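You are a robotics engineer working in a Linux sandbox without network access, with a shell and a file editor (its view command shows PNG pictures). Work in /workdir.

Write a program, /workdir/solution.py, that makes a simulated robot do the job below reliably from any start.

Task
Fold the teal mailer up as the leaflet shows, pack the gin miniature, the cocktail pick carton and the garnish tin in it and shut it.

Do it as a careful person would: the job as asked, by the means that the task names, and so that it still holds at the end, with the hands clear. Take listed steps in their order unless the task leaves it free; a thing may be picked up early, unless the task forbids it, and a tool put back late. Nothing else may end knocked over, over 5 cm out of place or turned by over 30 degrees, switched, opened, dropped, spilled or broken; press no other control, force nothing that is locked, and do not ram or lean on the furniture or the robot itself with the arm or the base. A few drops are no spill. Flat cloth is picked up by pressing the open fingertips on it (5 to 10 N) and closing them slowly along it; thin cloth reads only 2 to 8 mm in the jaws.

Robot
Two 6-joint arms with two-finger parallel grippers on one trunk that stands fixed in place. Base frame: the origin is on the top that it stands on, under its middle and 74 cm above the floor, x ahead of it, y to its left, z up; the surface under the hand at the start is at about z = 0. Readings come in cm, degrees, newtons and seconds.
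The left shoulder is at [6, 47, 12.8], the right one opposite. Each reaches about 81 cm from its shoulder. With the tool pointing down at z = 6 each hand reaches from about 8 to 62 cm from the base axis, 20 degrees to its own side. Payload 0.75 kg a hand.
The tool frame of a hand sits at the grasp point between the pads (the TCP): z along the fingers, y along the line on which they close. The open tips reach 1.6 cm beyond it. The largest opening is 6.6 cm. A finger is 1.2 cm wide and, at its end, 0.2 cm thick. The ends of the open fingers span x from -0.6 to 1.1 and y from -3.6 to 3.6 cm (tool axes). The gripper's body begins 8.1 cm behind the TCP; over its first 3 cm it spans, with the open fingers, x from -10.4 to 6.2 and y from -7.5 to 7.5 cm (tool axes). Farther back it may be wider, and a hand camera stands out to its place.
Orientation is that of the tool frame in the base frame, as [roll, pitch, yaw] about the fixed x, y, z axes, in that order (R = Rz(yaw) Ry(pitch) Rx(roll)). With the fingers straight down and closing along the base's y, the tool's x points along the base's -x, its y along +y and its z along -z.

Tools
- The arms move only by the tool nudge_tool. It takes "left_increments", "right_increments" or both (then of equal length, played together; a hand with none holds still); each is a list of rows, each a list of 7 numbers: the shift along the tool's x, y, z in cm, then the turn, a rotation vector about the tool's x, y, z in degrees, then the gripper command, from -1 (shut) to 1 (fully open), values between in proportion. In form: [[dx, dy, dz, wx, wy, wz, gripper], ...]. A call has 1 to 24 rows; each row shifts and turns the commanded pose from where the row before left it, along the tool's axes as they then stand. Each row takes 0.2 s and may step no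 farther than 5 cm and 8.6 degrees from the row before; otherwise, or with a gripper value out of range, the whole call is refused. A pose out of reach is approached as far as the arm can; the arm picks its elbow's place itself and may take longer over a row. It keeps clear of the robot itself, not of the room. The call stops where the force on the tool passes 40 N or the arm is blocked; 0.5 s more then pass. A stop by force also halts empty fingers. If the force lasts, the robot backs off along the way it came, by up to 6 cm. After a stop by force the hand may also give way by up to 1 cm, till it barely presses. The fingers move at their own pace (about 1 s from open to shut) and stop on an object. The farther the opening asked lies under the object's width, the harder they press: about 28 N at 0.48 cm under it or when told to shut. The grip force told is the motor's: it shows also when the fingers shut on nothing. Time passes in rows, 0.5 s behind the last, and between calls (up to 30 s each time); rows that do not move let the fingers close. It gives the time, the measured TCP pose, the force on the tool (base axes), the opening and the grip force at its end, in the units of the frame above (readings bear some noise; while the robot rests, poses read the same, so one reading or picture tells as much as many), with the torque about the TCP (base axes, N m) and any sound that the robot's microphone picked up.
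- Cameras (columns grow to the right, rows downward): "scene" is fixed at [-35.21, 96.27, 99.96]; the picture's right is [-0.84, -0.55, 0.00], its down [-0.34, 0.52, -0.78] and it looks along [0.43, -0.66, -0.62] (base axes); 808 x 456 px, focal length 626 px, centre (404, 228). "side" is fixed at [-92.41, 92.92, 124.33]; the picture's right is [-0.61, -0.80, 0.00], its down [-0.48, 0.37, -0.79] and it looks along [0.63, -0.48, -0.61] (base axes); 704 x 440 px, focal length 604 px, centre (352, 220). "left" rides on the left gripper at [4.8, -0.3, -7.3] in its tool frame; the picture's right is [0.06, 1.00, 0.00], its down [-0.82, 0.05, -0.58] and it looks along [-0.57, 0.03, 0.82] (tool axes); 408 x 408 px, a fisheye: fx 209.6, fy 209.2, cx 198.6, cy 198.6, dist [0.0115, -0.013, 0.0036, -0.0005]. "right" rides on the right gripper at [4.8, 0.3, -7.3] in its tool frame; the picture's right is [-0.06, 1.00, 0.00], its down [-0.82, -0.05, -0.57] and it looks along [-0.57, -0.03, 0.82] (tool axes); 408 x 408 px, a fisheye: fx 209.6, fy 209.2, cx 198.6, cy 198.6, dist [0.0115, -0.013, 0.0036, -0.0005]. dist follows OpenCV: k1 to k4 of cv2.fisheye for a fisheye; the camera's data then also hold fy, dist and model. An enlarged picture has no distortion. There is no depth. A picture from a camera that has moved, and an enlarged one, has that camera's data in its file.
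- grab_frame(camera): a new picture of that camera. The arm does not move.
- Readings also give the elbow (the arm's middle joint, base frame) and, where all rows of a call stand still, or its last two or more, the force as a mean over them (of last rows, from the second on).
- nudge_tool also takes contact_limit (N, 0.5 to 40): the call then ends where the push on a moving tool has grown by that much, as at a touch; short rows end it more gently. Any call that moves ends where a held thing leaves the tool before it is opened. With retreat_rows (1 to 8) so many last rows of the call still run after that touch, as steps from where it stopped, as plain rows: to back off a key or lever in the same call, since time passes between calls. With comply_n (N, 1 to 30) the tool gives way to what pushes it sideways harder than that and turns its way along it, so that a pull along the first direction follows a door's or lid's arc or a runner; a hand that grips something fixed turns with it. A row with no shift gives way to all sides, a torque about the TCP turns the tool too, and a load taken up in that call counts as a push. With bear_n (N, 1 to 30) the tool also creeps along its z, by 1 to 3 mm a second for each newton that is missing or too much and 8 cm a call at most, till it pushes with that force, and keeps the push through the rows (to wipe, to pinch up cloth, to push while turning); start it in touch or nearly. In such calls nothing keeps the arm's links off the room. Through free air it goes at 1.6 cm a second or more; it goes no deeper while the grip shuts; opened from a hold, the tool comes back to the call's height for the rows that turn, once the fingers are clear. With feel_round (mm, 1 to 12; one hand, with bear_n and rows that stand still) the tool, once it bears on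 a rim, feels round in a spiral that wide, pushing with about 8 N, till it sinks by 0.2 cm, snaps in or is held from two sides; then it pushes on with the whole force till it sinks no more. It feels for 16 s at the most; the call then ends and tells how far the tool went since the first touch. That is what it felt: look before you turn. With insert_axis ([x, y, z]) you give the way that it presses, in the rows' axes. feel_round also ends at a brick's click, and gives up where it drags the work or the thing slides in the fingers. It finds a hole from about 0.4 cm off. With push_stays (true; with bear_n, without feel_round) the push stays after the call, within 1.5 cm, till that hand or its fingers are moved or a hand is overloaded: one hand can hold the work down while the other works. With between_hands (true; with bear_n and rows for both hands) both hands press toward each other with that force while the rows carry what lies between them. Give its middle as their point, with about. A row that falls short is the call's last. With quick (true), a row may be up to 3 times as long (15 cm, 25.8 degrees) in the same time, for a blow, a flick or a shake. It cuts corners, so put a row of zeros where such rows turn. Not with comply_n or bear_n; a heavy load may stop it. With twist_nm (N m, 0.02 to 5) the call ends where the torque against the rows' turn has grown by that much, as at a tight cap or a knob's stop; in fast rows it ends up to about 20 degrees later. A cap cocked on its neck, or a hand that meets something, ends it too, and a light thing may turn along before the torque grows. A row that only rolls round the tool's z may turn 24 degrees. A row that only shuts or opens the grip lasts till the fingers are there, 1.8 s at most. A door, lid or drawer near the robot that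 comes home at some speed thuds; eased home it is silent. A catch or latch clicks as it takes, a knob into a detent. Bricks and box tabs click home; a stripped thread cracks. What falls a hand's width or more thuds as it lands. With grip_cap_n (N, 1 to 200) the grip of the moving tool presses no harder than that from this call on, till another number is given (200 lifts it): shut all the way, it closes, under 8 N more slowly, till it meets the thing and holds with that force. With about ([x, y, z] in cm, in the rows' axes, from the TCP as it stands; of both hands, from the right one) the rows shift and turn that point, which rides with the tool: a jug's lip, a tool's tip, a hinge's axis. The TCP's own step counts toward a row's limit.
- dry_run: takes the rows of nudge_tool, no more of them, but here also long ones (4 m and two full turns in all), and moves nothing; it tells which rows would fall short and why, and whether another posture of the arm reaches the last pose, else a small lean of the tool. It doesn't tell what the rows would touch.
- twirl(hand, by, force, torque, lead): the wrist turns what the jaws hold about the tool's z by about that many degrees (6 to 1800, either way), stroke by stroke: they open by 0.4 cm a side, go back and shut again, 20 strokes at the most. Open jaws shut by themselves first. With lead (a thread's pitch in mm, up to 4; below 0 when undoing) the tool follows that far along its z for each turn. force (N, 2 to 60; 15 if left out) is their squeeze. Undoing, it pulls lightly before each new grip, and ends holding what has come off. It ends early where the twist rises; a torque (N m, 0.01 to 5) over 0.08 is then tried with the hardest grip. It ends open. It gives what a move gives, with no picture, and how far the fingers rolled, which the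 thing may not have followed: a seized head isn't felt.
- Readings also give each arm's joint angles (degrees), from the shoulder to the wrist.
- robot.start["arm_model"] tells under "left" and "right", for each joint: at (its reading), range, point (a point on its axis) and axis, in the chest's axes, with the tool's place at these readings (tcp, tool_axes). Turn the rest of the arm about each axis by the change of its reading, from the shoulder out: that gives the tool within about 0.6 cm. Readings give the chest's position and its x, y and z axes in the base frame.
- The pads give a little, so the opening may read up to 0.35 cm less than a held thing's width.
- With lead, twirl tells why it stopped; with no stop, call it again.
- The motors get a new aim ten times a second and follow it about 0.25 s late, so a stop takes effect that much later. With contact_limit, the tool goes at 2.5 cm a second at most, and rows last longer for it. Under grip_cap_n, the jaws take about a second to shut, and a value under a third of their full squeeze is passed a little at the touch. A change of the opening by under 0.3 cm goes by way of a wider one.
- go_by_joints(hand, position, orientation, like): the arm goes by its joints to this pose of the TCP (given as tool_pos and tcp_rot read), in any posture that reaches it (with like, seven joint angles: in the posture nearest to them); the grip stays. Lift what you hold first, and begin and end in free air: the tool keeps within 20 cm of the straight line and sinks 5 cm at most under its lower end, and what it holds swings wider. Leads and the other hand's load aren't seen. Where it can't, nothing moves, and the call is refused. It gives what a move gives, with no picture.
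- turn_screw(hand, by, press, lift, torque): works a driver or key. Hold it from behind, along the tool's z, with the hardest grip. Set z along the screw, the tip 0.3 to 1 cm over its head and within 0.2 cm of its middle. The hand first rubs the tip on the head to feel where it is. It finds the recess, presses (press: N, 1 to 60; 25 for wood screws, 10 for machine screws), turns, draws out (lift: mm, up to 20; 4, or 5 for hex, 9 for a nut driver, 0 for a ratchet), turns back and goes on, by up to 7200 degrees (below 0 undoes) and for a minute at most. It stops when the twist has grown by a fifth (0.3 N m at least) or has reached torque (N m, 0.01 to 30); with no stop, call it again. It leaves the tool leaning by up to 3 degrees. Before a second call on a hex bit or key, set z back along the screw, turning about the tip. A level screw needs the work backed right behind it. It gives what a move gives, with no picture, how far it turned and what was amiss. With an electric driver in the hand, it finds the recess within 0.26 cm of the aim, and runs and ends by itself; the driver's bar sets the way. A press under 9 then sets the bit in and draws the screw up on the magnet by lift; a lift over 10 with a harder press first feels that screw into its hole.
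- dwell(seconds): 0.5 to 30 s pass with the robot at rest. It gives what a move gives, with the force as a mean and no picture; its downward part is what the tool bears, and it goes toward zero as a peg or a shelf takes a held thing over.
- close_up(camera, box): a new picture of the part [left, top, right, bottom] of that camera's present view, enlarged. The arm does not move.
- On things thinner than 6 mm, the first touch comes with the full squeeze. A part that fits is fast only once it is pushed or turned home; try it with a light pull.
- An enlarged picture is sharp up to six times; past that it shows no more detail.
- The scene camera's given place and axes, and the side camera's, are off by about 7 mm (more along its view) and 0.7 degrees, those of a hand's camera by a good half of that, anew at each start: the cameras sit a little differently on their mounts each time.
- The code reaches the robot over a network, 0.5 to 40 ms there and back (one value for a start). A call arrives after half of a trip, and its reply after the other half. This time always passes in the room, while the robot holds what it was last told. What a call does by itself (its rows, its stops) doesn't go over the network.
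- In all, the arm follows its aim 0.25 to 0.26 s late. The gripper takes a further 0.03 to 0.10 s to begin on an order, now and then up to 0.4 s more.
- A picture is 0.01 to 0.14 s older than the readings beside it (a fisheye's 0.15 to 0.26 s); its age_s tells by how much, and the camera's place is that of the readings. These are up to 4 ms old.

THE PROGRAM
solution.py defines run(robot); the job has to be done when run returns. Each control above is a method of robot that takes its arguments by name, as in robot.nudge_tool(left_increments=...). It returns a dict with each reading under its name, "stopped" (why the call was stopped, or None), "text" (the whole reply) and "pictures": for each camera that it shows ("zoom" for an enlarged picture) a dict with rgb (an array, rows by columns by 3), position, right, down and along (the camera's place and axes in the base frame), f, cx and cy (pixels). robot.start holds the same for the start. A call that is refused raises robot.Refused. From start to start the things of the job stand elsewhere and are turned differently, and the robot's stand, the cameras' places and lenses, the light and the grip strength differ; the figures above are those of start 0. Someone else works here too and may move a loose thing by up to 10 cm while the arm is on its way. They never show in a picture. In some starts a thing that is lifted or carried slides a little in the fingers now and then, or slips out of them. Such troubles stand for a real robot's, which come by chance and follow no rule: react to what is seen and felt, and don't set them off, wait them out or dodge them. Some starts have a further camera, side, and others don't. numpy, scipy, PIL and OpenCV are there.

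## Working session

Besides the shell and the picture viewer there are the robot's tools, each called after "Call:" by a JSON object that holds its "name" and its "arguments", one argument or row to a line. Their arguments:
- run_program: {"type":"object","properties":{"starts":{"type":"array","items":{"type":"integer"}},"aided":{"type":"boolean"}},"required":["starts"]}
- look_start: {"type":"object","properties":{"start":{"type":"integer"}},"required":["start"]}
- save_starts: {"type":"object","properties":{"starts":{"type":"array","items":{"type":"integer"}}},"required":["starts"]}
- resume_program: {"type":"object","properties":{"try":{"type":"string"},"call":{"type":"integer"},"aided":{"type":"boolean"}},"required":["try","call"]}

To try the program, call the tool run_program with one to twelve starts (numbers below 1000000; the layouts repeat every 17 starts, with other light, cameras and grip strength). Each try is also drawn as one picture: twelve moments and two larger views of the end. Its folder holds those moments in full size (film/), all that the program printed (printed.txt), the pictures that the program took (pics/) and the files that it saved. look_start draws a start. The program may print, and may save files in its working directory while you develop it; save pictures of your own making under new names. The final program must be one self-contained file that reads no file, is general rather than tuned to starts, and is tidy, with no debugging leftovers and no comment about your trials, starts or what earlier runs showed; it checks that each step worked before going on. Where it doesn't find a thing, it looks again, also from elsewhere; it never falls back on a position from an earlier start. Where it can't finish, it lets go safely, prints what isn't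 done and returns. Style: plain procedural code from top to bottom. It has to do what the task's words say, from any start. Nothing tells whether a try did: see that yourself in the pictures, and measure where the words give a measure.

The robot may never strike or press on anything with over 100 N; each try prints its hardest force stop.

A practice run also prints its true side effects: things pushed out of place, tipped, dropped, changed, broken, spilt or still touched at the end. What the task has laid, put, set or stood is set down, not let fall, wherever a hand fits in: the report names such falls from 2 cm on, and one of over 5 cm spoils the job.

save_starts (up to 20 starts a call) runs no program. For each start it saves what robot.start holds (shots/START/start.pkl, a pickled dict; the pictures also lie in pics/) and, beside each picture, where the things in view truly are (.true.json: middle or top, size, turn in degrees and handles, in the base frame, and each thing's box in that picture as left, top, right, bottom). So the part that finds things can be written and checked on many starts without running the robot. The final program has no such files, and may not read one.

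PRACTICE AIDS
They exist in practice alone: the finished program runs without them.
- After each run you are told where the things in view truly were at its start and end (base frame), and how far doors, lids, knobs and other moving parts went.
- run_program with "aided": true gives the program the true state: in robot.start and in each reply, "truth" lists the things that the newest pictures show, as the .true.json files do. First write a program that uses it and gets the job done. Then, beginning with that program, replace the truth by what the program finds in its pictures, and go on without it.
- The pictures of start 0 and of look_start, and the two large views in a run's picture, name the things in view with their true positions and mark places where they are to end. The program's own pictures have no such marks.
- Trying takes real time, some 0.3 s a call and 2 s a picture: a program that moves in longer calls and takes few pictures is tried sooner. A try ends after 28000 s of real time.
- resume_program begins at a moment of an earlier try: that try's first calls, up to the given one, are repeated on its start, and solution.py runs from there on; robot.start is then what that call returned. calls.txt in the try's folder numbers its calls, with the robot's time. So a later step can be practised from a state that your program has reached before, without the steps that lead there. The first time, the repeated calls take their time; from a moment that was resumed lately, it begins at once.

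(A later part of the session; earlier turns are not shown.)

Call:
{"name": "run_program", "arguments": {
  "starts": [1004,2003,2004,1005,3002,3003,3006,3007,3009,3010],
  "aided": true
}}

```text
start 1004: the program ran to its end; ended at 1364 s after 796 calls; force stops 0; side effects: none; picture: runs/075_start1004/film.png
truly, at the start (base frame, cm): teal mailer middle [10.6, -20.3, 0.1], turned -71.0 degrees; gin miniature middle [2.7, 14.6, 1.0], turned -138.0 degrees; teal mailer inside top [11.0, -20.2, 0.2], turned -71.0 degrees; cocktail pick carton middle [23.4, -37.0, 1.0], turned 16.0 degrees; garnish tin middle [23.6, -52.0, 0.9], turned 48.0 degrees; teal mailer right lid wing middle [29.0, -24.2, 0.1], turned to 0.0 degrees (shut 90.0, open 0.0); leaflet middle [50.4, -20.1, 13.3], turned -74.0 degrees; teal mailer right back ear middle [21.5, -27.8, 0.1], turned to 0.0 degrees (shut 90.0, open 0.0); teal mailer right inner wall middle [16.2, -36.4, 0.1], turned to 0.0 degrees (shut 90.0, open 0.0); teal mailer right wall top middle [15.3, -33.7, 0.1], turned to -0.0 degrees (shut 90.0, open 0.0); teal mailer right outer wall middle [14.3, -31.0, 0.1], turned to -0.0 degrees (shut 90.0, open 0.0); teal mailer lid middle [25.7, -15.0, 0.1], turned to -0.0 degrees (shut 90.0, open 0.0); teal mailer back wall middle [18.2, -17.6, 0.1], turned to -0.0 degrees (shut 90.0, open 0.0); teal mailer tuck flap middle [32.9, -12.5, 0.1], turned to -0.0 degrees (shut 90.0, open 0.0); teal mailer right front ear middle [6.6, -33.0, 0.1], turned to -0.0 degrees (shut 90.0, open 0.0); teal mailer front wall middle [3.0, -22.9, 0.1], turned to -0.0 degrees (shut 90.0, open 0.0)
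truly, at the end (base frame, cm): teal mailer middle [28.4, 0.7, 0.1], turned 88.0 degrees; gin miniature middle [28.9, 3.8, 1.2], turned -92.0 degrees; teal mailer right wall top middle [28.7, 9.1, 5.5], turned to 87.5 degrees (shut 90.0, open 0.0); teal mailer left wall top middle [28.0, -7.7, 5.5], turned to 87.3 degrees (shut 90.0, open 0.0); teal mailer right outer wall middle [28.7, 9.3, 2.8], turned to 89.5 degrees (shut 90.0, open 0.0); teal mailer right lid wing middle [28.4, 8.3, 3.3], turned to 95.6 degrees (shut 90.0, open 0.0); teal mailer right inner wall middle [28.7, 8.8, 2.9], turned to 91.7 degrees (shut 90.0, open 0.0); leaflet middle [51.3, -20.2, 13.3], turned -76.0 degrees; teal mailer left outer wall middle [28.0, -7.9, 2.8], turned to 89.5 degrees (shut 90.0, open 0.0); teal mailer left inner wall middle [28.0, -7.4, 2.9], turned to 91.9 degrees (shut 90.0, open 0.0); teal mailer right front ear middle [31.8, 8.9, 2.7], turned to 89.5 degrees (shut 90.0, open 0.0); teal mailer left front ear middle [31.1, -7.8, 2.7], turned to 89.5 degrees (shut 90.0, open 0.0); teal mailer lid middle [28.0, 0.7, 5.3], turned to 95.2 degrees (shut 90.0, open 0.0); teal mailer back wall middle [22.9, 0.9, 2.8], turned to 87.1 degrees (shut 90.0, open 0.0); teal mailer tuck flap middle [33.3, 0.5, 2.7], turned to 83.9 degrees (shut 90.0, open 0.0); teal mailer front wall middle [33.8, 0.5, 2.8], turned to 88.7 degrees (shut 90.0, open 0.0)
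truly, parts that move: teal mailer right lid wing turns from 90 (shut) to 0 (open) degrees: 0 at the start, -2.9 to 166.6 on the way, 95.6 at the end; teal mailer right back ear turns from 90 (shut) to 0 (open) degrees: 0 at the start, -80.7 to 167.4 on the way, 89.4 at the end; teal mailer right inner wall turns from 90 (shut) to 0 (open) degrees: 0 at the start, 0 to 105.3 on the way, 91.7 at the end; teal mailer right wall top turns from 90 (shut) to 0 (open) degrees: -0 at the start, -0.3 to 93.8 on the way, 87.5 at the end; teal mailer right outer wall turns from 90 (shut) to 0 (open) degrees: -0 at the start, -0.1 to 90.6 on the way, 89.5 at the end; teal mailer lid turns from 90 (shut) to 0 (open) degrees: -0 at the start, -93.1 to 95.2 on the way, 95.2 at the end; teal mailer back wall turns from 90 (shut) to 0 (open) degrees: -0 at the start, -0.1 to 167 on the way, 87.1 at the end; teal mailer tuck flap turns from 90 (shut) to 0 (open) degrees: -0 at the start, -2 to 117.9 on the way, 83.9 at the end

start 2003: the program ran to its end; ended at 926 s after 557 calls; force stops 0; side effects: none; picture: runs/075_start2003/film.png
truly, at the start (base frame, cm): teal mailer middle [24.7, 5.0, 0.1], turned 60.0 degrees; gin miniature middle [17.7, -25.8, 1.0], turned 13.0 degrees; teal mailer inside top [24.4, 5.2, 0.2], turned 60.0 degrees; cocktail pick carton middle [27.1, 38.0, 0.9], turned -133.0 degrees; garnish tin middle [13.4, 35.2, 0.9], turned -170.0 degrees; teal mailer right inner wall middle [33.3, 19.8, 0.1], turned to 0.0 degrees (shut 90.0, open 0.0); teal mailer right wall top middle [31.9, 17.3, 0.1], turned to 0.0 degrees (shut 90.0, open 0.0); teal mailer right outer wall middle [30.4, 14.8, 0.1], turned to -0.0 degrees (shut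 90.0, open 0.0); teal mailer right back ear middle [23.3, 18.2, 0.1], turned to 0.0 degrees (shut 90.0, open 0.0); teal mailer right lid wing middle [15.7, 21.6, 0.1], turned to 0.0 degrees (shut 90.0, open 0.0); teal mailer right front ear middle [36.9, 10.3, 0.1], turned to -0.0 degrees (shut 90.0, open 0.0); teal mailer back wall middle [17.8, 9.1, 0.1], turned to -0.0 degrees (shut 90.0, open 0.0)
truly, at the end (base frame, cm): teal mailer middle [28.7, 0.6, 0.1], turned 82.0 degrees; cocktail pick carton middle [29.0, 3.6, 1.1], turned -9.0 degrees; garnish tin middle [28.9, 3.8, 2.8], turned -118.0 degrees; teal mailer right wall top middle [29.9, 8.9, 5.5], turned to 88.4 degrees (shut 90.0, open 0.0); teal mailer left wall top middle [27.6, -7.7, 5.5], turned to 88.1 degrees (shut 90.0, open 0.0); teal mailer right outer wall middle [29.9, 9.2, 2.8], turned to 89.5 degrees (shut 90.0, open 0.0); teal mailer right lid wing middle [29.4, 8.3, 3.3], turned to 92.2 degrees (shut 90.0, open 0.0); teal mailer right inner wall middle [29.8, 8.7, 2.9], turned to 90.8 degrees (shut 90.0, open 0.0); teal mailer left outer wall middle [27.6, -7.9, 2.8], turned to 89.5 degrees (shut 90.0, open 0.0); teal mailer left inner wall middle [27.6, -7.4, 2.9], turned to 91.1 degrees (shut 90.0, open 0.0); teal mailer left front ear middle [30.6, -8.1, 2.7], turned to 89.5 degrees (shut 90.0, open 0.0); teal mailer right front ear middle [32.9, 8.5, 2.7], turned to 89.5 degrees (shut 90.0, open 0.0); teal mailer lid middle [28.3, 0.7, 5.3], turned to 95.7 degrees (shut 90.0, open 0.0); teal mailer back wall middle [23.3, 1.4, 2.8], turned to 86.6 degrees (shut 90.0, open 0.0); teal mailer tuck flap middle [33.6, 0.0, 2.7], turned to 83.3 degrees (shut 90.0, open 0.0); teal mailer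 front wall middle [34.1, -0.1, 2.8], turned to 88.8 degrees (shut 90.0, open 0.0)
truly, parts that move: teal mailer right inner wall turns from 90 (shut) to 0 (open) degrees: 0 at the start, 0 to 106.9 on the way, 90.8 at the end; teal mailer right wall top turns from 90 (shut) to 0 (open) degrees: 0 at the start, -0.3 to 93.1 on the way, 88.4 at the end; teal mailer right outer wall turns from 90 (shut) to 0 (open) degrees: -0 at the start, -0 to 90.6 on the way, 89.5 at the end; teal mailer right back ear turns from 90 (shut) to 0 (open) degrees: 0 at the start, -81.9 to 167 on the way, 89.4 at the end; teal mailer right lid wing turns from 90 (shut) to 0 (open) degrees: 0 at the start, -3.5 to 162.8 on the way, 92.2 at the end; teal mailer right front ear turns from 90 (shut) to 0 (open) degrees: -0 at the start, -75.2 to 170.6 on the way, 89.5 at the end; teal mailer back wall turns from 90 (shut) to 0 (open) degrees: -0 at the start, -0.1 to 168.1 on the way, 86.6 at the end; teal mailer left inner wall turns from 90 (shut) to 0 (open) degrees: 0 at the start, 0 to 106.8 on the way, 91.1 at the end

start 2004: the program ran to its end; ended at 904 s after 549 calls; force stops 0; side effects: none; picture: runs/075_start2004/film.png
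truly, at the start (base frame, cm): teal mailer middle [22.6, 25.1, 0.1], turned 93.0 degrees; gin miniature middle [24.6, -23.8, 1.0], turned 168.0 degrees; teal mailer inside top [22.2, 25.1, 0.2], turned 93.0 degrees; cocktail pick carton middle [12.7, 60.5, 0.9], turned -68.0 degrees; garnish tin middle [25.6, 55.1, 0.9], turned 76.0 degrees; teal mailer right front ear middle [29.9, 36.2, 0.1], turned to -0.0 degrees (shut 90.0, open 0.0); teal mailer right inner wall middle [21.7, 42.2, 0.1], turned to 0.0 degrees (shut 90.0, open 0.0); teal mailer right wall top middle [21.8, 39.3, 0.1], turned to 0.0 degrees (shut 90.0, open 0.0); teal mailer right outer wall middle [22.0, 36.4, 0.1], turned to -0.0 degrees (shut 90.0, open 0.0); teal mailer right back ear middle [14.2, 35.3, 0.1], turned to 0.0 degrees (shut 90.0, open 0.0); teal mailer front wall middle [30.6, 25.5, 0.1], turned to 0.0 degrees (shut 90.0, open 0.0); teal mailer back wall middle [14.6, 24.6, 0.1], turned to -0.0 degrees (shut 90.0, open 0.0); teal mailer right lid wing middle [6.0, 33.9, 0.1], turned to 0.0 degrees (shut 90.0, open 0.0); teal mailer left front ear middle [31.1, 14.9, 0.1], turned to -0.0 degrees (shut 90.0, open 0.0); teal mailer lid middle [6.7, 24.2, 0.1], turned to -0.0 degrees (shut 90.0, open 0.0); teal mailer left outer wall middle [23.3, 13.8, 0.1], turned to -0.0 degrees (shut 90.0, open 0.0)
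truly, at the end (base frame, cm): teal mailer middle [26.7, 0.3, 0.1], turned 88.0 degrees; gin miniature middle [26.4, -2.9, 1.2], turned 90.0 degrees; cocktail pick carton middle [26.3, 3.6, 1.1], turned -1.0 degrees; garnish tin middle [26.3, 3.2, 2.8], turned 134.0 degrees; teal mailer left wall top middle [26.4, -8.0, 5.5], turned to 87.2 degrees (shut 90.0, open 0.0); teal mailer right wall top middle [27.0, 8.7, 5.5], turned to 89.4 degrees (shut 90.0, open 0.0); teal mailer left outer wall middle [26.4, -8.3, 2.8], turned to 89.5 degrees (shut 90.0, open 0.0); teal mailer left inner wall middle [26.4, -7.8, 2.9], turned to 92.0 degrees (shut 90.0, open 0.0); teal mailer left lid wing middle [26.1, -7.2, 3.3], turned to 95.8 degrees (shut 90.0, open 0.0); teal mailer right lid wing middle [26.7, 8.0, 3.3], turned to 92.8 degrees (shut 90.0, open 0.0); teal mailer right inner wall middle [27.0, 8.4, 2.9], turned to 89.8 degrees (shut 90.0, open 0.0); teal mailer left front ear middle [29.4, -8.1, 2.7], turned to 89.5 degrees (shut 90.0, open 0.0); teal mailer lid middle [26.3, 0.3, 5.3], turned to 94.8 degrees (shut 90.0, open 0.0); teal mailer tuck flap middle [31.7, 0.1, 2.7], turned to 84.4 degrees (shut 90.0, open 0.0); teal mailer front wall middle [32.1, 0.1, 2.8], turned to 89.3 degrees (shut 90.0, open 0.0)
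truly, parts that move: teal mailer right front ear turns from 90 (shut) to 0 (open) degrees: -0 at the start, -71.5 to 170.7 on the way, 89.5 at the end; teal mailer right inner wall turns from 90 (shut) to 0 (open) degrees: 0 at the start, 0 to 107.3 on the way, 89.8 at the end; teal mailer right wall top turns from 90 (shut) to 0 (open) degrees: 0 at the start, -0.2 to 97.6 on the way, 89.4 at the end; teal mailer right outer wall turns from 90 (shut) to 0 (open) degrees: -0 at the start, -0 to 90.6 on the way, 89.5 at the end; teal mailer right back ear turns from 90 (shut) to 0 (open) degrees: 0 at the start, -80.8 to 166.6 on the way, 89.4 at the end; teal mailer front wall turns from 90 (shut) to 0 (open) degrees: 0 at the start, 0 to 161.3 on the way, 89.3 at the end; teal mailer back wall turns from 90 (shut) to 0 (open) degrees: -0 at the start, -0.1 to 167 on the way, 87.5 at the end; teal mailer right lid wing turns from 90 (shut) to 0 (open) degrees: 0 at the start, -1.1 to 164.1 on the way, 92.8 at the end

start 1005: the program ran to its end; ended at 858 s after 519 calls; force stops 0; side effects: none; picture: runs/075_start1005/film.png
truly, at the start (base frame, cm): teal mailer middle [17.4, 1.4, 0.1], turned 55.0 degrees; gin miniature middle [5.4, -31.6, 1.0], turned -175.0 degrees; teal mailer inside top [17.0, 1.6, 0.2], turned 55.0 degrees; cocktail pick carton middle [18.0, 31.0, 0.9], turned -178.0 degrees; garnish tin middle [24.2, 19.9, 1.1], turned -40.0 degrees; teal mailer front wall middle [23.9, -3.2, 0.1], turned to -0.0 degrees (shut 90.0, open 0.0); teal mailer right front ear middle [30.0, 5.6, 0.1], turned to -0.0 degrees (shut 90.0, open 0.0); teal mailer left front ear middle [17.7, -11.9, 0.1], turned to -0.0 degrees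 (shut 90.0, open 0.0); teal mailer right outer wall middle [23.9, 10.6, 0.1], turned to -0.0 degrees (shut 90.0, open 0.0); teal mailer left outer wall middle [10.9, -7.8, 0.1], turned to -0.0 degrees (shut 90.0, open 0.0); teal mailer right inner wall middle [27.2, 15.4, 0.1], turned to -0.0 degrees (shut 90.0, open 0.0); teal mailer right wall top middle [25.6, 13.0, 0.1], turned to -0.0 degrees (shut 90.0, open 0.0); teal mailer left wall top middle [9.2, -10.2, 0.1], turned to -0.0 degrees (shut 90.0, open 0.0); teal mailer back wall middle [10.8, 6.0, 0.1], turned to 0.0 degrees (shut 90.0, open 0.0); teal mailer left inner wall middle [7.5, -12.6, 0.1], turned to -0.0 degrees (shut 90.0, open 0.0); teal mailer right back ear middle [17.1, 14.7, 0.1], turned to 0.0 degrees (shut 90.0, open 0.0)
truly, at the end (base frame, cm): teal mailer middle [26.8, 0.5, 0.1], turned 89.0 degrees; cocktail pick carton middle [26.6, 3.6, 1.1], turned 179.0 degrees; garnish tin middle [26.3, 3.5, 2.8], turned 19.0 degrees; teal mailer left wall top middle [26.7, -7.9, 5.5], turned to 87.1 degrees (shut 90.0, open 0.0); teal mailer right wall top middle [26.9, 8.9, 5.5], turned to 88.6 degrees (shut 90.0, open 0.0); teal mailer left outer wall middle [26.7, -8.1, 2.8], turned to 89.5 degrees (shut 90.0, open 0.0); teal mailer right outer wall middle [26.9, 9.1, 2.8], turned to 89.5 degrees (shut 90.0, open 0.0); teal mailer left inner wall middle [26.7, -7.6, 2.9], turned to 92.1 degrees (shut 90.0, open 0.0); teal mailer right lid wing middle [26.6, 8.1, 3.3], turned to 94.6 degrees (shut 90.0, open 0.0); teal mailer right inner wall middle [26.9, 8.6, 2.9], turned to 90.6 degrees (shut 90.0, open 0.0); teal mailer left front ear middle [29.8, -7.9, 2.7], turned to 89.5 degrees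 (shut 90.0, open 0.0); teal mailer lid middle [26.4, 0.5, 5.3], turned to 95.5 degrees (shut 90.0, open 0.0); teal mailer tuck flap middle [31.8, 0.4, 2.7], turned to 83.6 degrees (shut 90.0, open 0.0); teal mailer front wall middle [32.2, 0.4, 2.8], turned to 88.5 degrees (shut 90.0, open 0.0)
truly, parts that move: teal mailer front wall turns from 90 (shut) to 0 (open) degrees: -0 at the start, -0 to 163 on the way, 88.5 at the end; teal mailer right front ear turns from 90 (shut) to 0 (open) degrees: -0 at the start, -76.6 to 171 on the way, 89.5 at the end; teal mailer left front ear turns from 90 (shut) to 0 (open) degrees: -0 at the start, -76.6 to 170.4 on the way, 89.5 at the end; teal mailer right outer wall turns from 90 (shut) to 0 (open) degrees: -0 at the start, -0.1 to 90.6 on the way, 89.5 at the end; teal mailer left outer wall turns from 90 (shut) to 0 (open) degrees: -0 at the start, -0.1 to 90.7 on the way, 89.5 at the end; teal mailer right inner wall turns from 90 (shut) to 0 (open) degrees: -0 at the start, -0 to 107.2 on the way, 90.6 at the end; teal mailer right wall top turns from 90 (shut) to 0 (open) degrees: -0 at the start, -0.3 to 91.3 on the way, 88.6 at the end; teal mailer left wall top turns from 90 (shut) to 0 (open) degrees: -0 at the start, -0 to 92.2 on the way, 87.1 at the end

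start 3002: the program ran to its end; ended at 1286 s after 949 calls; force stops 0; side effects: none; picture: runs/075_start3002/film.png
truly, at the start (base frame, cm): teal mailer middle [20.1, 9.7, 0.1], turned 123.0 degrees; gin miniature middle [28.1, -25.4, 1.0], turned -53.0 degrees; teal mailer inside top [19.7, 9.5, 0.2], turned 123.0 degrees; cocktail pick carton middle [18.9, 35.3, 0.9], turned -68.0 degrees; garnish tin middle [30.7, 33.8, 0.9], turned 39.0 degrees; teal mailer left wall top middle [27.8, -2.3, 0.1], turned to 0.0 degrees (shut 90.0, open 0.0); teal mailer left outer wall middle [26.2, 0.2, 0.1], turned to -0.0 degrees (shut 90.0, open 0.0); teal mailer left inner wall middle [29.3, -4.7, 0.1], turned to 0.0 degrees (shut 90.0, open 0.0); teal mailer left front ear middle [32.5, 5.0, 0.1], turned to -0.0 degrees (shut 90.0, open 0.0); teal mailer left back ear middle [19.2, -3.5, 0.1], turned to 0.0 degrees (shut 90.0, open 0.0); teal mailer front wall middle [26.8, 14.0, 0.1], turned to 0.0 degrees (shut 90.0, open 0.0); teal mailer back wall middle [13.3, 5.3, 0.1], turned to -0.0 degrees (shut 90.0, open 0.0); teal mailer left lid wing middle [11.7, -7.2, 0.1], turned to 0.0 degrees (shut 90.0, open 0.0); teal mailer lid middle [6.6, 1.1, 0.1], turned to -0.0 degrees (shut 90.0, open 0.0); teal mailer right front ear middle [21.0, 22.9, 0.1], turned to -0.0 degrees (shut 90.0, open 0.0); teal mailer right outer wall middle [14.0, 19.2, 0.1], turned to -0.0 degrees (shut 90.0, open 0.0)
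truly, at the end (base frame, cm): teal mailer middle [25.5, -0.1, 0.1], turned 87.0 degrees; gin miniature middle [25.1, -3.0, 1.2], turned -93.0 degrees; teal mailer inside top [25.1, -0.1, 0.2], turned 87.0 degrees; cocktail pick carton middle [13.3, 42.0, 0.9], turned -67.0 degrees; garnish tin middle [30.7, 33.8, 0.9], turned 39.0 degrees; teal mailer left lid wing middle [15.1, -9.4, 8.8], turned to 0.5 degrees (shut 90.0, open 0.0); teal mailer left wall top middle [25.1, -8.5, 5.5], turned to 87.4 degrees (shut 90.0, open 0.0); teal mailer left outer wall middle [25.1, -8.7, 2.8], turned to 89.5 degrees (shut 90.0, open 0.0); teal mailer left inner wall middle [25.2, -8.2, 2.9], turned to 92.1 degrees (shut 90.0, open 0.0); teal mailer right lid wing middle [16.1, 10.1, 8.8], turned to 3.5 degrees (shut 90.0, open 0.0); teal mailer tuck flap middle [9.7, 0.7, 13.2], turned to -0.0 degrees (shut 90.0, open 0.0); teal mailer lid middle [15.7, 0.4, 8.7], turned to -50.0 degrees (shut 90.0, open 0.0); teal mailer front wall middle [31.0, -0.4, 2.8], turned to 88.0 degrees (shut 90.0, open 0.0); teal mailer back wall middle [20.1, 0.2, 2.8], turned to 87.0 degrees (shut 90.0, open 0.0); teal mailer right wall top middle [25.9, 8.3, 5.5], turned to 88.6 degrees (shut 90.0, open 0.0); teal mailer right outer wall middle [26.0, 8.5, 2.8], turned to 89.5 degrees (shut 90.0, open 0.0)
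truly, parts that move: teal mailer left wall top turns from 90 (shut) to 0 (open) degrees: 0 at the start, -0.3 to 96 on the way, 87.4 at the end; teal mailer left outer wall turns from 90 (shut) to 0 (open) degrees: -0 at the start, -0 to 90.6 on the way, 89.5 at the end; teal mailer left inner wall turns from 90 (shut) to 0 (open) degrees: 0 at the start, 0 to 107.6 on the way, 92.1 at the end; teal mailer left front ear turns from 90 (shut) to 0 (open) degrees: -0 at the start, -76.8 to 170.8 on the way, 89.5 at the end; teal mailer left back ear turns from 90 (shut) to 0 (open) degrees: 0 at the start, -47.2 to 165.9 on the way, 89.4 at the end; teal mailer front wall turns from 90 (shut) to 0 (open) degrees: 0 at the start, 0 to 163 on the way, 88 at the end; teal mailer back wall turns from 90 (shut) to 0 (open) degrees: -0 at the start, -0.1 to 168.2 on the way, 87 at the end; teal mailer left lid wing turns from 90 (shut) to 0 (open) degrees: 0 at the start, 0 to 0.6 on the way, 0.5 at the end
GiveUp('the cocktail pick carton could not be packed') ['pack_all', 'pack']

start 3003: the program ran to its end; ended at 852 s after 529 calls; force stops 0; side effects: none; picture: runs/075_start3003/film.png
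truly, at the start (base frame, cm): teal mailer middle [22.3, -3.8, 0.1], turned 90.0 degrees; gin miniature middle [4.4, -24.8, 1.0], turned -37.0 degrees; teal mailer inside top [21.9, -3.8, 0.2], turned 90.0 degrees; cocktail pick carton middle [4.9, 29.5, 0.9], turned 106.0 degrees; garnish tin middle [20.1, 25.2, 0.9], turned -96.0 degrees; teal mailer front wall middle [30.3, -3.8, 0.1], turned to 0.0 degrees (shut 90.0, open 0.0); teal mailer left front ear middle [30.2, -14.5, 0.1], turned to -0.0 degrees (shut 90.0, open 0.0); teal mailer left outer wall middle [22.3, -15.1, 0.1], turned to -0.0 degrees (shut 90.0, open 0.0); teal mailer left wall top middle [22.3, -18.0, 0.1], turned to 0.0 degrees (shut 90.0, open 0.0); teal mailer left inner wall middle [22.3, -20.9, 0.1], turned to 0.0 degrees (shut 90.0, open 0.0); teal mailer back wall middle [14.3, -3.8, 0.1], turned to -0.0 degrees (shut 90.0, open 0.0); teal mailer left back ear middle [14.4, -14.5, 0.1], turned to 0.0 degrees (shut 90.0, open 0.0); teal mailer right front ear middle [30.2, 6.9, 0.1], turned to -0.0 degrees (shut 90.0, open 0.0); teal mailer right outer wall middle [22.3, 7.5, 0.1], turned to -0.0 degrees (shut 90.0, open 0.0); teal mailer right inner wall middle [22.4, 13.3, 0.1], turned to 0.0 degrees (shut 90.0, open 0.0); teal mailer right wall top middle [22.4, 10.4, 0.1], turned to 0.0 degrees (shut 90.0, open 0.0)
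truly, at the end (base frame, cm): teal mailer middle [26.4, -0.1, 0.1], turned 85.0 degrees; cocktail pick carton middle [26.4, 3.0, 1.1], turned 175.0 degrees; garnish tin middle [26.0, 2.8, 2.8], turned -41.0 degrees; teal mailer left wall top middle [25.6, -8.5, 5.5], turned to 87.5 degrees (shut 90.0, open 0.0); teal mailer right wall top middle [27.1, 8.2, 5.5], turned to 89.0 degrees (shut 90.0, open 0.0); teal mailer left outer wall middle [25.6, -8.7, 2.8], turned to 89.5 degrees (shut 90.0, open 0.0); teal mailer left inner wall middle [25.6, -8.2, 2.9], turned to 91.7 degrees (shut 90.0, open 0.0); teal mailer right outer wall middle [27.2, 8.4, 2.8], turned to 89.5 degrees (shut 90.0, open 0.0); teal mailer right lid wing middle [26.7, 7.5, 3.3], turned to 91.9 degrees (shut 90.0, open 0.0); teal mailer right inner wall middle [27.1, 7.9, 2.9], turned to 90.2 degrees (shut 90.0, open 0.0); teal mailer lid middle [26.0, -0.1, 5.3], turned to 95.6 degrees (shut 90.0, open 0.0); teal mailer back wall middle [20.9, 0.4, 2.8], turned to 86.7 degrees (shut 90.0, open 0.0); teal mailer front wall middle [31.7, -0.6, 2.8], turned to 89.9 degrees (shut 90.0, open 0.0); teal mailer tuck flap middle [31.3, -0.6, 2.7], turned to 83.5 degrees (shut 90.0, open 0.0)
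truly, parts that move: teal mailer front wall turns from 90 (shut) to 0 (open) degrees: 0 at the start, 0 to 163.4 on the way, 89.9 at the end; teal mailer left front ear turns from 90 (shut) to 0 (open) degrees: -0 at the start, -77.9 to 172 on the way, 89.5 at the end; teal mailer left outer wall turns from 90 (shut) to 0 (open) degrees: -0 at the start, -0 to 90.6 on the way, 89.5 at the end; teal mailer left wall top turns from 90 (shut) to 0 (open) degrees: 0 at the start, -0.2 to 95.4 on the way, 87.5 at the end; teal mailer left inner wall turns from 90 (shut) to 0 (open) degrees: 0 at the start, 0 to 107.7 on the way, 91.7 at the end; teal mailer back wall turns from 90 (shut) to 0 (open) degrees: -0 at the start, -0.6 to 167.3 on the way, 86.7 at the end; teal mailer left back ear turns from 90 (shut) to 0 (open) degrees: 0 at the start, -81.3 to 166.2 on the way, 89.4 at the end; teal mailer right front ear turns from 90 (shut) to 0 (open) degrees: -0 at the start, -77.9 to 170.1 on the way, 89.5 at the end

start 3006: the program ran to its end; ended at 903 s after 552 calls; force stops 0; side effects: none; picture: runs/075_start3006/film.png
truly, at the start (base frame, cm): teal mailer middle [24.7, 5.0, 0.1], turned 60.0 degrees; gin miniature middle [17.7, -25.8, 1.0], turned 13.0 degrees; teal mailer inside top [24.4, 5.2, 0.2], turned 60.0 degrees; cocktail pick carton middle [27.1, 38.0, 0.9], turned -133.0 degrees; garnish tin middle [13.5, 35.1, 0.9], turned -170.0 degrees; teal mailer front wall middle [31.7, 1.0, 0.1], turned to 0.0 degrees (shut 90.0, open 0.0); teal mailer left front ear middle [26.2, -8.2, 0.1], turned to -0.0 degrees (shut 90.0, open 0.0); teal mailer left outer wall middle [19.0, -4.7, 0.1], turned to -0.0 degrees (shut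 90.0, open 0.0); teal mailer right front ear middle [36.9, 10.3, 0.1], turned to -0.0 degrees (shut 90.0, open 0.0); teal mailer right outer wall middle [30.4, 14.8, 0.1], turned to -0.0 degrees (shut 90.0, open 0.0); teal mailer back wall middle [17.8, 9.1, 0.1], turned to -0.0 degrees (shut 90.0, open 0.0); teal mailer left wall top middle [17.6, -7.3, 0.1], turned to 0.0 degrees (shut 90.0, open 0.0); teal mailer right wall top middle [31.9, 17.3, 0.1], turned to 0.0 degrees (shut 90.0, open 0.0); teal mailer left back ear middle [12.5, -0.2, 0.1], turned to 0.0 degrees (shut 90.0, open 0.0); teal mailer left inner wall middle [16.1, -9.8, 0.1], turned to 0.0 degrees (shut 90.0, open 0.0); teal mailer right back ear middle [23.3, 18.2, 0.1], turned to 0.0 degrees (shut 90.0, open 0.0)
truly, at the end (base frame, cm): teal mailer middle [26.8, 0.6, 0.1], turned 87.0 degrees; gin miniature middle [26.3, -2.3, 1.2], turned -94.0 degrees; cocktail pick carton middle [26.9, 3.8, 1.1], turned -3.0 degrees; garnish tin middle [26.9, 3.6, 2.8], turned -113.0 degrees; teal mailer right wall top middle [27.3, 9.0, 5.5], turned to 88.4 degrees (shut 90.0, open 0.0); teal mailer left wall top middle [26.4, -7.7, 5.5], turned to 88.4 degrees (shut 90.0, open 0.0); teal mailer right outer wall middle [27.3, 9.2, 2.8], turned to 89.5 degrees (shut 90.0, open 0.0); teal mailer right lid wing middle [27.0, 8.4, 3.3], turned to 90.9 degrees (shut 90.0, open 0.0); teal mailer right inner wall middle [27.3, 8.7, 2.9], turned to 90.8 degrees (shut 90.0, open 0.0); teal mailer left outer wall middle [26.4, -8.0, 2.8], turned to 89.5 degrees (shut 90.0, open 0.0); teal mailer left inner wall middle [26.4, -7.4, 2.9], turned to 90.8 degrees (shut 90.0, open 0.0); teal mailer right front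 ear middle [30.3, 8.8, 2.6], turned to 89.5 degrees (shut 90.0, open 0.0); teal mailer left front ear middle [29.4, -7.9, 2.6], turned to 89.5 degrees (shut 90.0, open 0.0); teal mailer lid middle [26.5, 0.7, 5.3], turned to 94.9 degrees (shut 90.0, open 0.0); teal mailer back wall middle [21.4, 0.9, 2.8], turned to 87.4 degrees (shut 90.0, open 0.0); teal mailer tuck flap middle [31.8, 0.4, 2.7], turned to 84.3 degrees (shut 90.0, open 0.0)
truly, parts that move: teal mailer front wall turns from 90 (shut) to 0 (open) degrees: 0 at the start, 0 to 162 on the way, 89.9 at the end; teal mailer left front ear turns from 90 (shut) to 0 (open) degrees: -0 at the start, -73.4 to 170.4 on the way, 89.5 at the end; teal mailer left outer wall turns from 90 (shut) to 0 (open) degrees: -0 at the start, -0 to 90.6 on the way, 89.5 at the end; teal mailer right front ear turns from 90 (shut) to 0 (open) degrees: -0 at the start, -73.4 to 169.7 on the way, 89.5 at the end; teal mailer right outer wall turns from 90 (shut) to 0 (open) degrees: -0 at the start, -0 to 90.6 on the way, 89.5 at the end; teal mailer back wall turns from 90 (shut) to 0 (open) degrees: -0 at the start, -0 to 166 on the way, 87.4 at the end; teal mailer left wall top turns from 90 (shut) to 0 (open) degrees: 0 at the start, -0.2 to 93.7 on the way, 88.4 at the end; teal mailer right wall top turns from 90 (shut) to 0 (open) degrees: 0 at the start, -0.4 to 93.1 on the way, 88.4 at the end

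start 3007: the program ran to its end; ended at 1063 s after 648 calls; force stops 0; side effects: none; picture: runs/075_start3007/film.png
truly, at the start (base frame, cm): teal mailer middle [22.6, 25.1, 0.1], turned 93.0 degrees; gin miniature middle [24.6, -23.8, 1.0], turned 168.0 degrees; teal mailer inside top [22.2, 25.1, 0.2], turned 93.0 degrees; cocktail pick carton middle [12.7, 60.5, 0.9], turned -68.0 degrees; garnish tin middle [25.6, 55.1, 0.9], turned 76.0 degrees; teal mailer right front ear middle [29.9, 36.2, 0.1], turned to -0.0 degrees (shut 90.0, open 0.0); teal mailer right inner wall middle [21.7, 42.2, 0.1], turned to 0.0 degrees (shut 90.0, open 0.0); teal mailer right wall top middle [21.8, 39.3, 0.1], turned to 0.0 degrees (shut 90.0, open 0.0); teal mailer right outer wall middle [22.0, 36.4, 0.1], turned to -0.0 degrees (shut 90.0, open 0.0); teal mailer front wall middle [30.6, 25.5, 0.1], turned to 0.0 degrees (shut 90.0, open 0.0); teal mailer right back ear middle [14.2, 35.3, 0.1], turned to 0.0 degrees (shut 90.0, open 0.0); teal mailer back wall middle [14.6, 24.6, 0.1], turned to -0.0 degrees (shut 90.0, open 0.0); teal mailer left front ear middle [31.1, 14.9, 0.1], turned to -0.0 degrees (shut 90.0, open 0.0); teal mailer right lid wing middle [6.0, 33.9, 0.1], turned to 0.0 degrees (shut 90.0, open 0.0); teal mailer left outer wall middle [23.3, 13.8, 0.1], turned to -0.0 degrees (shut 90.0, open 0.0); teal mailer left wall top middle [23.4, 10.9, 0.1], turned to 0.0 degrees (shut 90.0, open 0.0)
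truly, at the end (base frame, cm): teal mailer middle [27.8, 0.3, 0.1], turned 90.0 degrees; gin miniature middle [27.6, -2.6, 1.2], turned 91.0 degrees; cocktail pick carton middle [27.3, 3.6, 1.1], turned 1.0 degrees; garnish tin middle [27.5, 3.2, 2.8], turned 136.0 degrees; teal mailer right wall top middle [27.7, 8.6, 5.5], turned to 87.7 degrees (shut 90.0, open 0.0); teal mailer left wall top middle [27.9, -8.1, 5.5], turned to 87.6 degrees (shut 90.0, open 0.0); teal mailer right outer wall middle [27.7, 8.9, 2.8], turned to 89.5 degrees (shut 90.0, open 0.0); teal mailer left outer wall middle [27.9, -8.4, 2.8], turned to 89.5 degrees (shut 90.0, open 0.0); teal mailer right inner wall middle [27.7, 8.3, 2.9], turned to 91.5 degrees (shut 90.0, open 0.0); teal mailer left inner wall middle [27.9, -7.8, 2.9], turned to 91.6 degrees (shut 90.0, open 0.0); teal mailer right lid wing middle [27.2, 7.5, 3.3], turned to 103.1 degrees (shut 90.0, open 0.0); teal mailer left front ear middle [30.9, -8.1, 2.6], turned to 89.5 degrees (shut 90.0, open 0.0); teal mailer lid middle [27.2, 0.2, 5.3], turned to 97.8 degrees (shut 90.0, open 0.0); teal mailer back wall middle [22.2, 0.2, 2.8], turned to 84.4 degrees (shut 90.0, open 0.0); teal mailer tuck flap middle [32.7, 0.3, 2.7], turned to 81.0 degrees (shut 90.0, open 0.0); teal mailer front wall middle [33.2, 0.3, 2.8], turned to 89.9 degrees (shut 90.0, open 0.0)
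truly, parts that move: teal mailer right front ear turns from 90 (shut) to 0 (open) degrees: -0 at the start, -43.1 to 172 on the way, 89.5 at the end; teal mailer right inner wall turns from 90 (shut) to 0 (open) degrees: 0 at the start, 0 to 106.5 on the way, 91.5 at the end; teal mailer right wall top turns from 90 (shut) to 0 (open) degrees: 0 at the start, -0.5 to 90 on the way, 87.7 at the end; teal mailer right outer wall turns from 90 (shut) to 0 (open) degrees: -0 at the start, -0 to 90.6 on the way, 89.5 at the end; teal mailer front wall turns from 90 (shut) to 0 (open) degrees: 0 at the start, 0 to 153.7 on the way, 89.9 at the end; teal mailer right back ear turns from 90 (shut) to 0 (open) degrees: 0 at the start, -69.7 to 162.3 on the way, 89.4 at the end; teal mailer back wall turns from 90 (shut) to 0 (open) degrees: -0 at the start, -0.1 to 165.6 on the way, 84.4 at the end; teal mailer left front ear turns from 90 (shut) to 0 (open) degrees: -0 at the start, -43.1 to 172 on the way, 89.5 at the end

start 3009: the program ran to its end; ended at 1380 s after 834 calls; force stops 0; side effects: none; picture: runs/075_start3009/film.png
truly, at the start (base frame, cm): teal mailer middle [15.7, -13.0, 0.1], turned -91.0 degrees; gin miniature middle [1.9, 22.0, 1.0], turned -172.0 degrees; teal mailer inside top [16.1, -13.0, 0.2], turned -91.0 degrees; cocktail pick carton middle [25.9, -45.3, 0.9], turned -161.0 degrees; garnish tin middle [25.8, -33.7, 0.9], turned -36.0 degrees; teal mailer left lid wing middle [32.0, -3.5, 0.1], turned to 0.0 degrees (shut 90.0, open 0.0); teal mailer left back ear middle [23.7, -2.5, 0.1], turned to 0.0 degrees (shut 90.0, open 0.0); teal mailer lid middle [31.7, -13.3, 0.1], turned to -0.0 degrees (shut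 90.0, open 0.0); teal mailer left outer wall middle [15.8, -1.7, 0.1], turned to -0.0 degrees (shut 90.0, open 0.0); teal mailer left wall top middle [15.9, 1.2, 0.1], turned to 0.0 degrees (shut 90.0, open 0.0); teal mailer back wall middle [23.7, -13.1, 0.1], turned to -0.0 degrees (shut 90.0, open 0.0); teal mailer left inner wall middle [15.9, 4.1, 0.1], turned to 0.0 degrees (shut 90.0, open 0.0); leaflet middle [52.1, 1.4, 13.3], turned -85.0 degrees; teal mailer tuck flap middle [39.3, -13.4, 0.1], turned to -0.0 degrees (shut 90.0, open 0.0); teal mailer left front ear middle [7.9, -2.2, 0.1], turned to -0.0 degrees (shut 90.0, open 0.0); teal mailer right lid wing middle [31.7, -23.0, 0.1], turned to 0.0 degrees (shut 90.0, open 0.0)
truly, at the end (base frame, cm): teal mailer left wall top middle [26.4, -8.3, 5.5], turned to 87.3 degrees (shut 90.0, open 0.0); teal mailer right wall top middle [27.0, 8.4, 5.5], turned to 87.9 degrees (shut 90.0, open 0.0); teal mailer left outer wall middle [26.4, -8.6, 2.8], turned to 89.5 degrees (shut 90.0, open 0.0); teal mailer left inner wall middle [26.4, -8.0, 2.9], turned to 91.9 degrees (shut 90.0, open 0.0); teal mailer right outer wall middle [27.0, 8.6, 2.8], turned to 89.5 degrees (shut 90.0, open 0.0); teal mailer right inner wall middle [27.0, 8.1, 2.9], turned to 91.4 degrees (shut 90.0, open 0.0); teal mailer right lid wing middle [27.1, 7.6, 3.3], turned to 95.2 degrees (shut 90.0, open 0.0); teal mailer lid middle [26.7, 0.0, 5.3], turned to 90.8 degrees (shut 90.0, open 0.0); teal mailer back wall middle [21.4, 0.2, 2.8], turned to 91.4 degrees (shut 90.0, open 0.0); teal mailer front wall middle [32.1, -0.1, 2.8], turned to 89.0 degrees (shut 90.0, open 0.0)
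truly, parts that move: teal mailer left lid wing turns from 90 (shut) to 0 (open) degrees: 0 at the start, -2.3 to 160.3 on the way, 94.8 at the end; teal mailer left back ear turns from 90 (shut) to 0 (open) degrees: 0 at the start, -80.3 to 170.1 on the way, 89.4 at the end; teal mailer lid turns from 90 (shut) to 0 (open) degrees: -0 at the start, -90.4 to 90.9 on the way, 90.8 at the end; teal mailer left outer wall turns from 90 (shut) to 0 (open) degrees: -0 at the start, -0.1 to 90.6 on the way, 89.5 at the end; teal mailer left wall top turns from 90 (shut) to 0 (open) degrees: 0 at the start, -0.3 to 93.3 on the way, 87.3 at the end; teal mailer back wall turns from 90 (shut) to 0 (open) degrees: -0 at the start, -0.2 to 166.8 on the way, 91.4 at the end; teal mailer left inner wall turns from 90 (shut) to 0 (open) degrees: 0 at the start, 0 to 107.6 on the way, 91.9 at the end; teal mailer tuck flap turns from 90 (shut) to 0 (open) degrees: -0 at the start, -2.8 to 127.9 on the way, 88.7 at the end

start 3010: the program ran to its end; ended at 1438 s after 819 calls; force stops 0; side effects: none; picture: runs/075_start3010/film.png
truly, at the start (base frame, cm): teal mailer middle [10.6, -20.3, 0.1], turned -71.0 degrees; gin miniature middle [2.7, 14.6, 1.0], turned -138.0 degrees; teal mailer inside top [11.0, -20.2, 0.2], turned -71.0 degrees; cocktail pick carton middle [23.4, -37.0, 1.0], turned 16.0 degrees; garnish tin middle [23.6, -52.1, 0.9], turned 48.0 degrees; teal mailer left lid wing middle [22.6, -5.8, 0.1], turned to 0.0 degrees (shut 90.0, open 0.0); teal mailer tuck flap middle [32.9, -12.5, 0.1], turned to -0.0 degrees (shut 90.0, open 0.0); teal mailer lid middle [25.7, -15.0, 0.1], turned to -0.0 degrees (shut 90.0, open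 0.0); teal mailer left back ear middle [14.5, -7.6, 0.1], turned to 0.0 degrees (shut 90.0, open 0.0); teal mailer back wall middle [18.2, -17.6, 0.1], turned to -0.0 degrees (shut 90.0, open 0.0); teal mailer right inner wall middle [16.2, -36.5, 0.1], turned to 0.0 degrees (shut 90.0, open 0.0); teal mailer right back ear middle [21.5, -27.8, 0.1], turned to 0.0 degrees (shut 90.0, open 0.0); teal mailer right wall top middle [15.3, -33.7, 0.1], turned to -0.0 degrees (shut 90.0, open 0.0); teal mailer right lid wing middle [29.0, -24.2, 0.1], turned to 0.0 degrees (shut 90.0, open 0.0); leaflet middle [50.4, -20.1, 13.3], turned -74.0 degrees; teal mailer right outer wall middle [14.3, -31.0, 0.1], turned to -0.0 degrees (shut 90.0, open 0.0)
truly, at the end (base frame, cm): teal mailer middle [27.2, -0.2, 0.1], turned 93.0 degrees; gin miniature middle [27.4, 2.7, 1.2], turned -88.0 degrees; cocktail pick carton middle [27.5, -3.4, 1.1], turned 3.0 degrees; teal mailer left wall top middle [27.6, -8.6, 5.5], turned to 87.4 degrees (shut 90.0, open 0.0); teal mailer right wall top middle [26.8, 8.1, 5.5], turned to 87.6 degrees (shut 90.0, open 0.0); teal mailer left outer wall middle [27.6, -8.8, 2.8], turned to 89.5 degrees (shut 90.0, open 0.0); teal mailer left inner wall middle [27.6, -8.3, 2.9], turned to 91.8 degrees (shut 90.0, open 0.0); leaflet middle [51.3, -20.3, 13.3], turned -76.0 degrees; teal mailer right outer wall middle [26.8, 8.4, 2.8], turned to 89.5 degrees (shut 90.0, open 0.0); teal mailer left front ear middle [30.7, -8.4, 2.7], turned to 89.5 degrees (shut 90.0, open 0.0); teal mailer right inner wall middle [26.8, 7.8, 2.9], turned to 91.6 degrees (shut 90.0, open 0.0); teal mailer right lid wing middle [26.6, 7.2, 3.3], turned to 97.0 degrees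 (shut 90.0, open 0.0); teal mailer right front ear middle [29.9, 8.3, 2.7], turned to 89.5 degrees (shut 90.0, open 0.0); teal mailer lid middle [26.8, -0.3, 5.3], turned to 94.7 degrees (shut 90.0, open 0.0); teal mailer back wall middle [21.7, -0.5, 2.8], turned to 87.5 degrees (shut 90.0, open 0.0); teal mailer tuck flap middle [32.2, 0.0, 2.7], turned to 84.4 degrees (shut 90.0, open 0.0)
truly, parts that move: teal mailer left lid wing turns from 90 (shut) to 0 (open) degrees: 0 at the start, -6.1 to 166.2 on the way, 96.1 at the end; teal mailer tuck flap turns from 90 (shut) to 0 (open) degrees: -0 at the start, -5.3 to 116.6 on the way, 84.4 at the end; teal mailer lid turns from 90 (shut) to 0 (open) degrees: -0 at the start, -90.5 to 94.8 on the way, 94.7 at the end; teal mailer left back ear turns from 90 (shut) to 0 (open) degrees: 0 at the start, -79 to 169.3 on the way, 89.4 at the end; teal mailer back wall turns from 90 (shut) to 0 (open) degrees: -0 at the start, -0.2 to 166.6 on the way, 87.5 at the end; teal mailer right inner wall turns from 90 (shut) to 0 (open) degrees: 0 at the start, 0 to 107.7 on the way, 91.6 at the end; teal mailer right back ear turns from 90 (shut) to 0 (open) degrees: 0 at the start, -45.6 to 166.9 on the way, 89.4 at the end; teal mailer right wall top turns from 90 (shut) to 0 (open) degrees: -0 at the start, -0.2 to 95 on the way, 87.6 at the end
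```

```bash
cd /workdir; cat dev/sum.sh; dev/sum.sh 075 | cut -c1-230 | head -120
```

```text
#!/bin/bash
# sum.sh run-prefix : failures and failed checks
for d in /workdir/runs/$1*; do echo "== $(basename $d): $(grep -c STEP $d/log.txt) steps; $(tail -1 $d/log.txt | cut -c1-100)"; grep -E "FAILED|check \{|search|missed|blocked|meet" $d/log.txt | sed -E 's/\{[^}]*\}/{..}/' | cut -c1-${W:-170} | head -${N:-10}; done
== 075_start1004: 14 steps; END #796 t=1364 B=87 L=95 T=84 rw=96 M[28.4, 0.7, 0.1]y88t0
== 075_start1005: 14 steps; END #519 t=858 B=87 L=96 T=84 rw=95 M[26.8, 0.5, 0.1]y89t0
== 075_start2003: 14 steps; END #557 t=926 B=87 L=96 T=83 rw=92 M[28.7, 0.6, 0.1]y82t0
== 075_start2004: 14 steps; END #549 t=904 B=88 L=95 lw=96 rw=93 M[26.7, 0.3, 0.1]y88t0
== 075_start3002: 11 steps; 
   383 left hand out of reach, approached as far as the arm can: row 1 (row 1: the arm would meet the robot's body; short by 1.1 cm and 0.0 degrees)
   384 left hand out of reach, approached as far as the arm can: row 1 (row 1: the arm would meet the robot's body; short by 0.5 cm and 0.0 degrees)
   385 left hand out of reach, approached as far as the arm can: row 1 (row 1: the arm would meet the robot's body; short by 0.7 cm and 0.0 degrees)
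   396 left hand out of reach, approached as far as the arm can: row 7 (row 7: the arm would meet the robot's body; short by 0.4 cm and 0.0 degrees)
   397 left hand out of reach, approached as far as the arm can: row 1 (row 1: the arm would meet the robot's body; short by 0.3 cm and 0.0 degrees)
   398 left hand out of reach, approached as far as the arm can: row 1 (row 1: the arm would meet the robot's body; short by 0.6 cm and 0.0 degrees)
   435 left hand out of reach, approached as far as the arm can: row 7 (row 7: the arm would meet the robot's body; short by 0.3 cm and 0.0 degrees)
   448 left hand out of reach, approached as far as the arm can: row 7 (row 7: the arm would meet the robot's body; short by 0.5 cm and 0.0 degrees)
   461 left hand out of reach, approached as far as the arm can: row 8 (row 8: the arm would meet the robot's body; short by 0.6 cm and 0.0 degrees)
  FAILED 470 the cocktail pick carton could not be picked up ['pick:1750'] B=87 L=-50 rw=4 M[25.5, -0.1, 0.1]y87t0
== 075_start3003: 14 steps; END #529 t=852 B=87 L=96 T=84 rw=92 M[26.4, -0.1, 0.1]y85t0
== 075_start3006: 14 steps; END #552 t=903 B=87 L=95 rw=91 M[26.8, 0.6, 0.1]y87t0
== 075_start3007: 17 steps; END #648 t=1063 B=84 L=98 T=81 rw=103 M[27.8, 0.3, 0.1]y90t0
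check {..} #123 t=184  M[28.3, 4.7, 0.1]y89t0
check {..} #155 t=231  M[28.3, 4.6, 0.1]y89t0
check {..} #314 t=524 F=90 B=92 L=-50 lfe=-19 rfe=96 rbe=95 rw=5 M[26.0, 0.0, 0.1]y90t0
== 075_start3009: 15 steps; END #834 t=1380 B=91 L=91 rw=95 M[26.7, 0.0, 0.1]y88t0
  FAILED 700 a wing of the lid catches on the side wall ['close_lid:2065'] B=91 L=-14 T=64 lw=92 rw=93 M[30.5, -0.2, 0.1]y90t0
check {..} #720 t=1201 B=91 L=-5 T=59 lw=92 rw=93 M[29.9, 0.4, 0.1]y89t0
  search [26.03 -0.02 89.03] 178
== 075_start3010: 14 steps; END #819 t=1438 B=88 L=95 rw=97 M[27.2, -0.2, 0.1]y93t0
```

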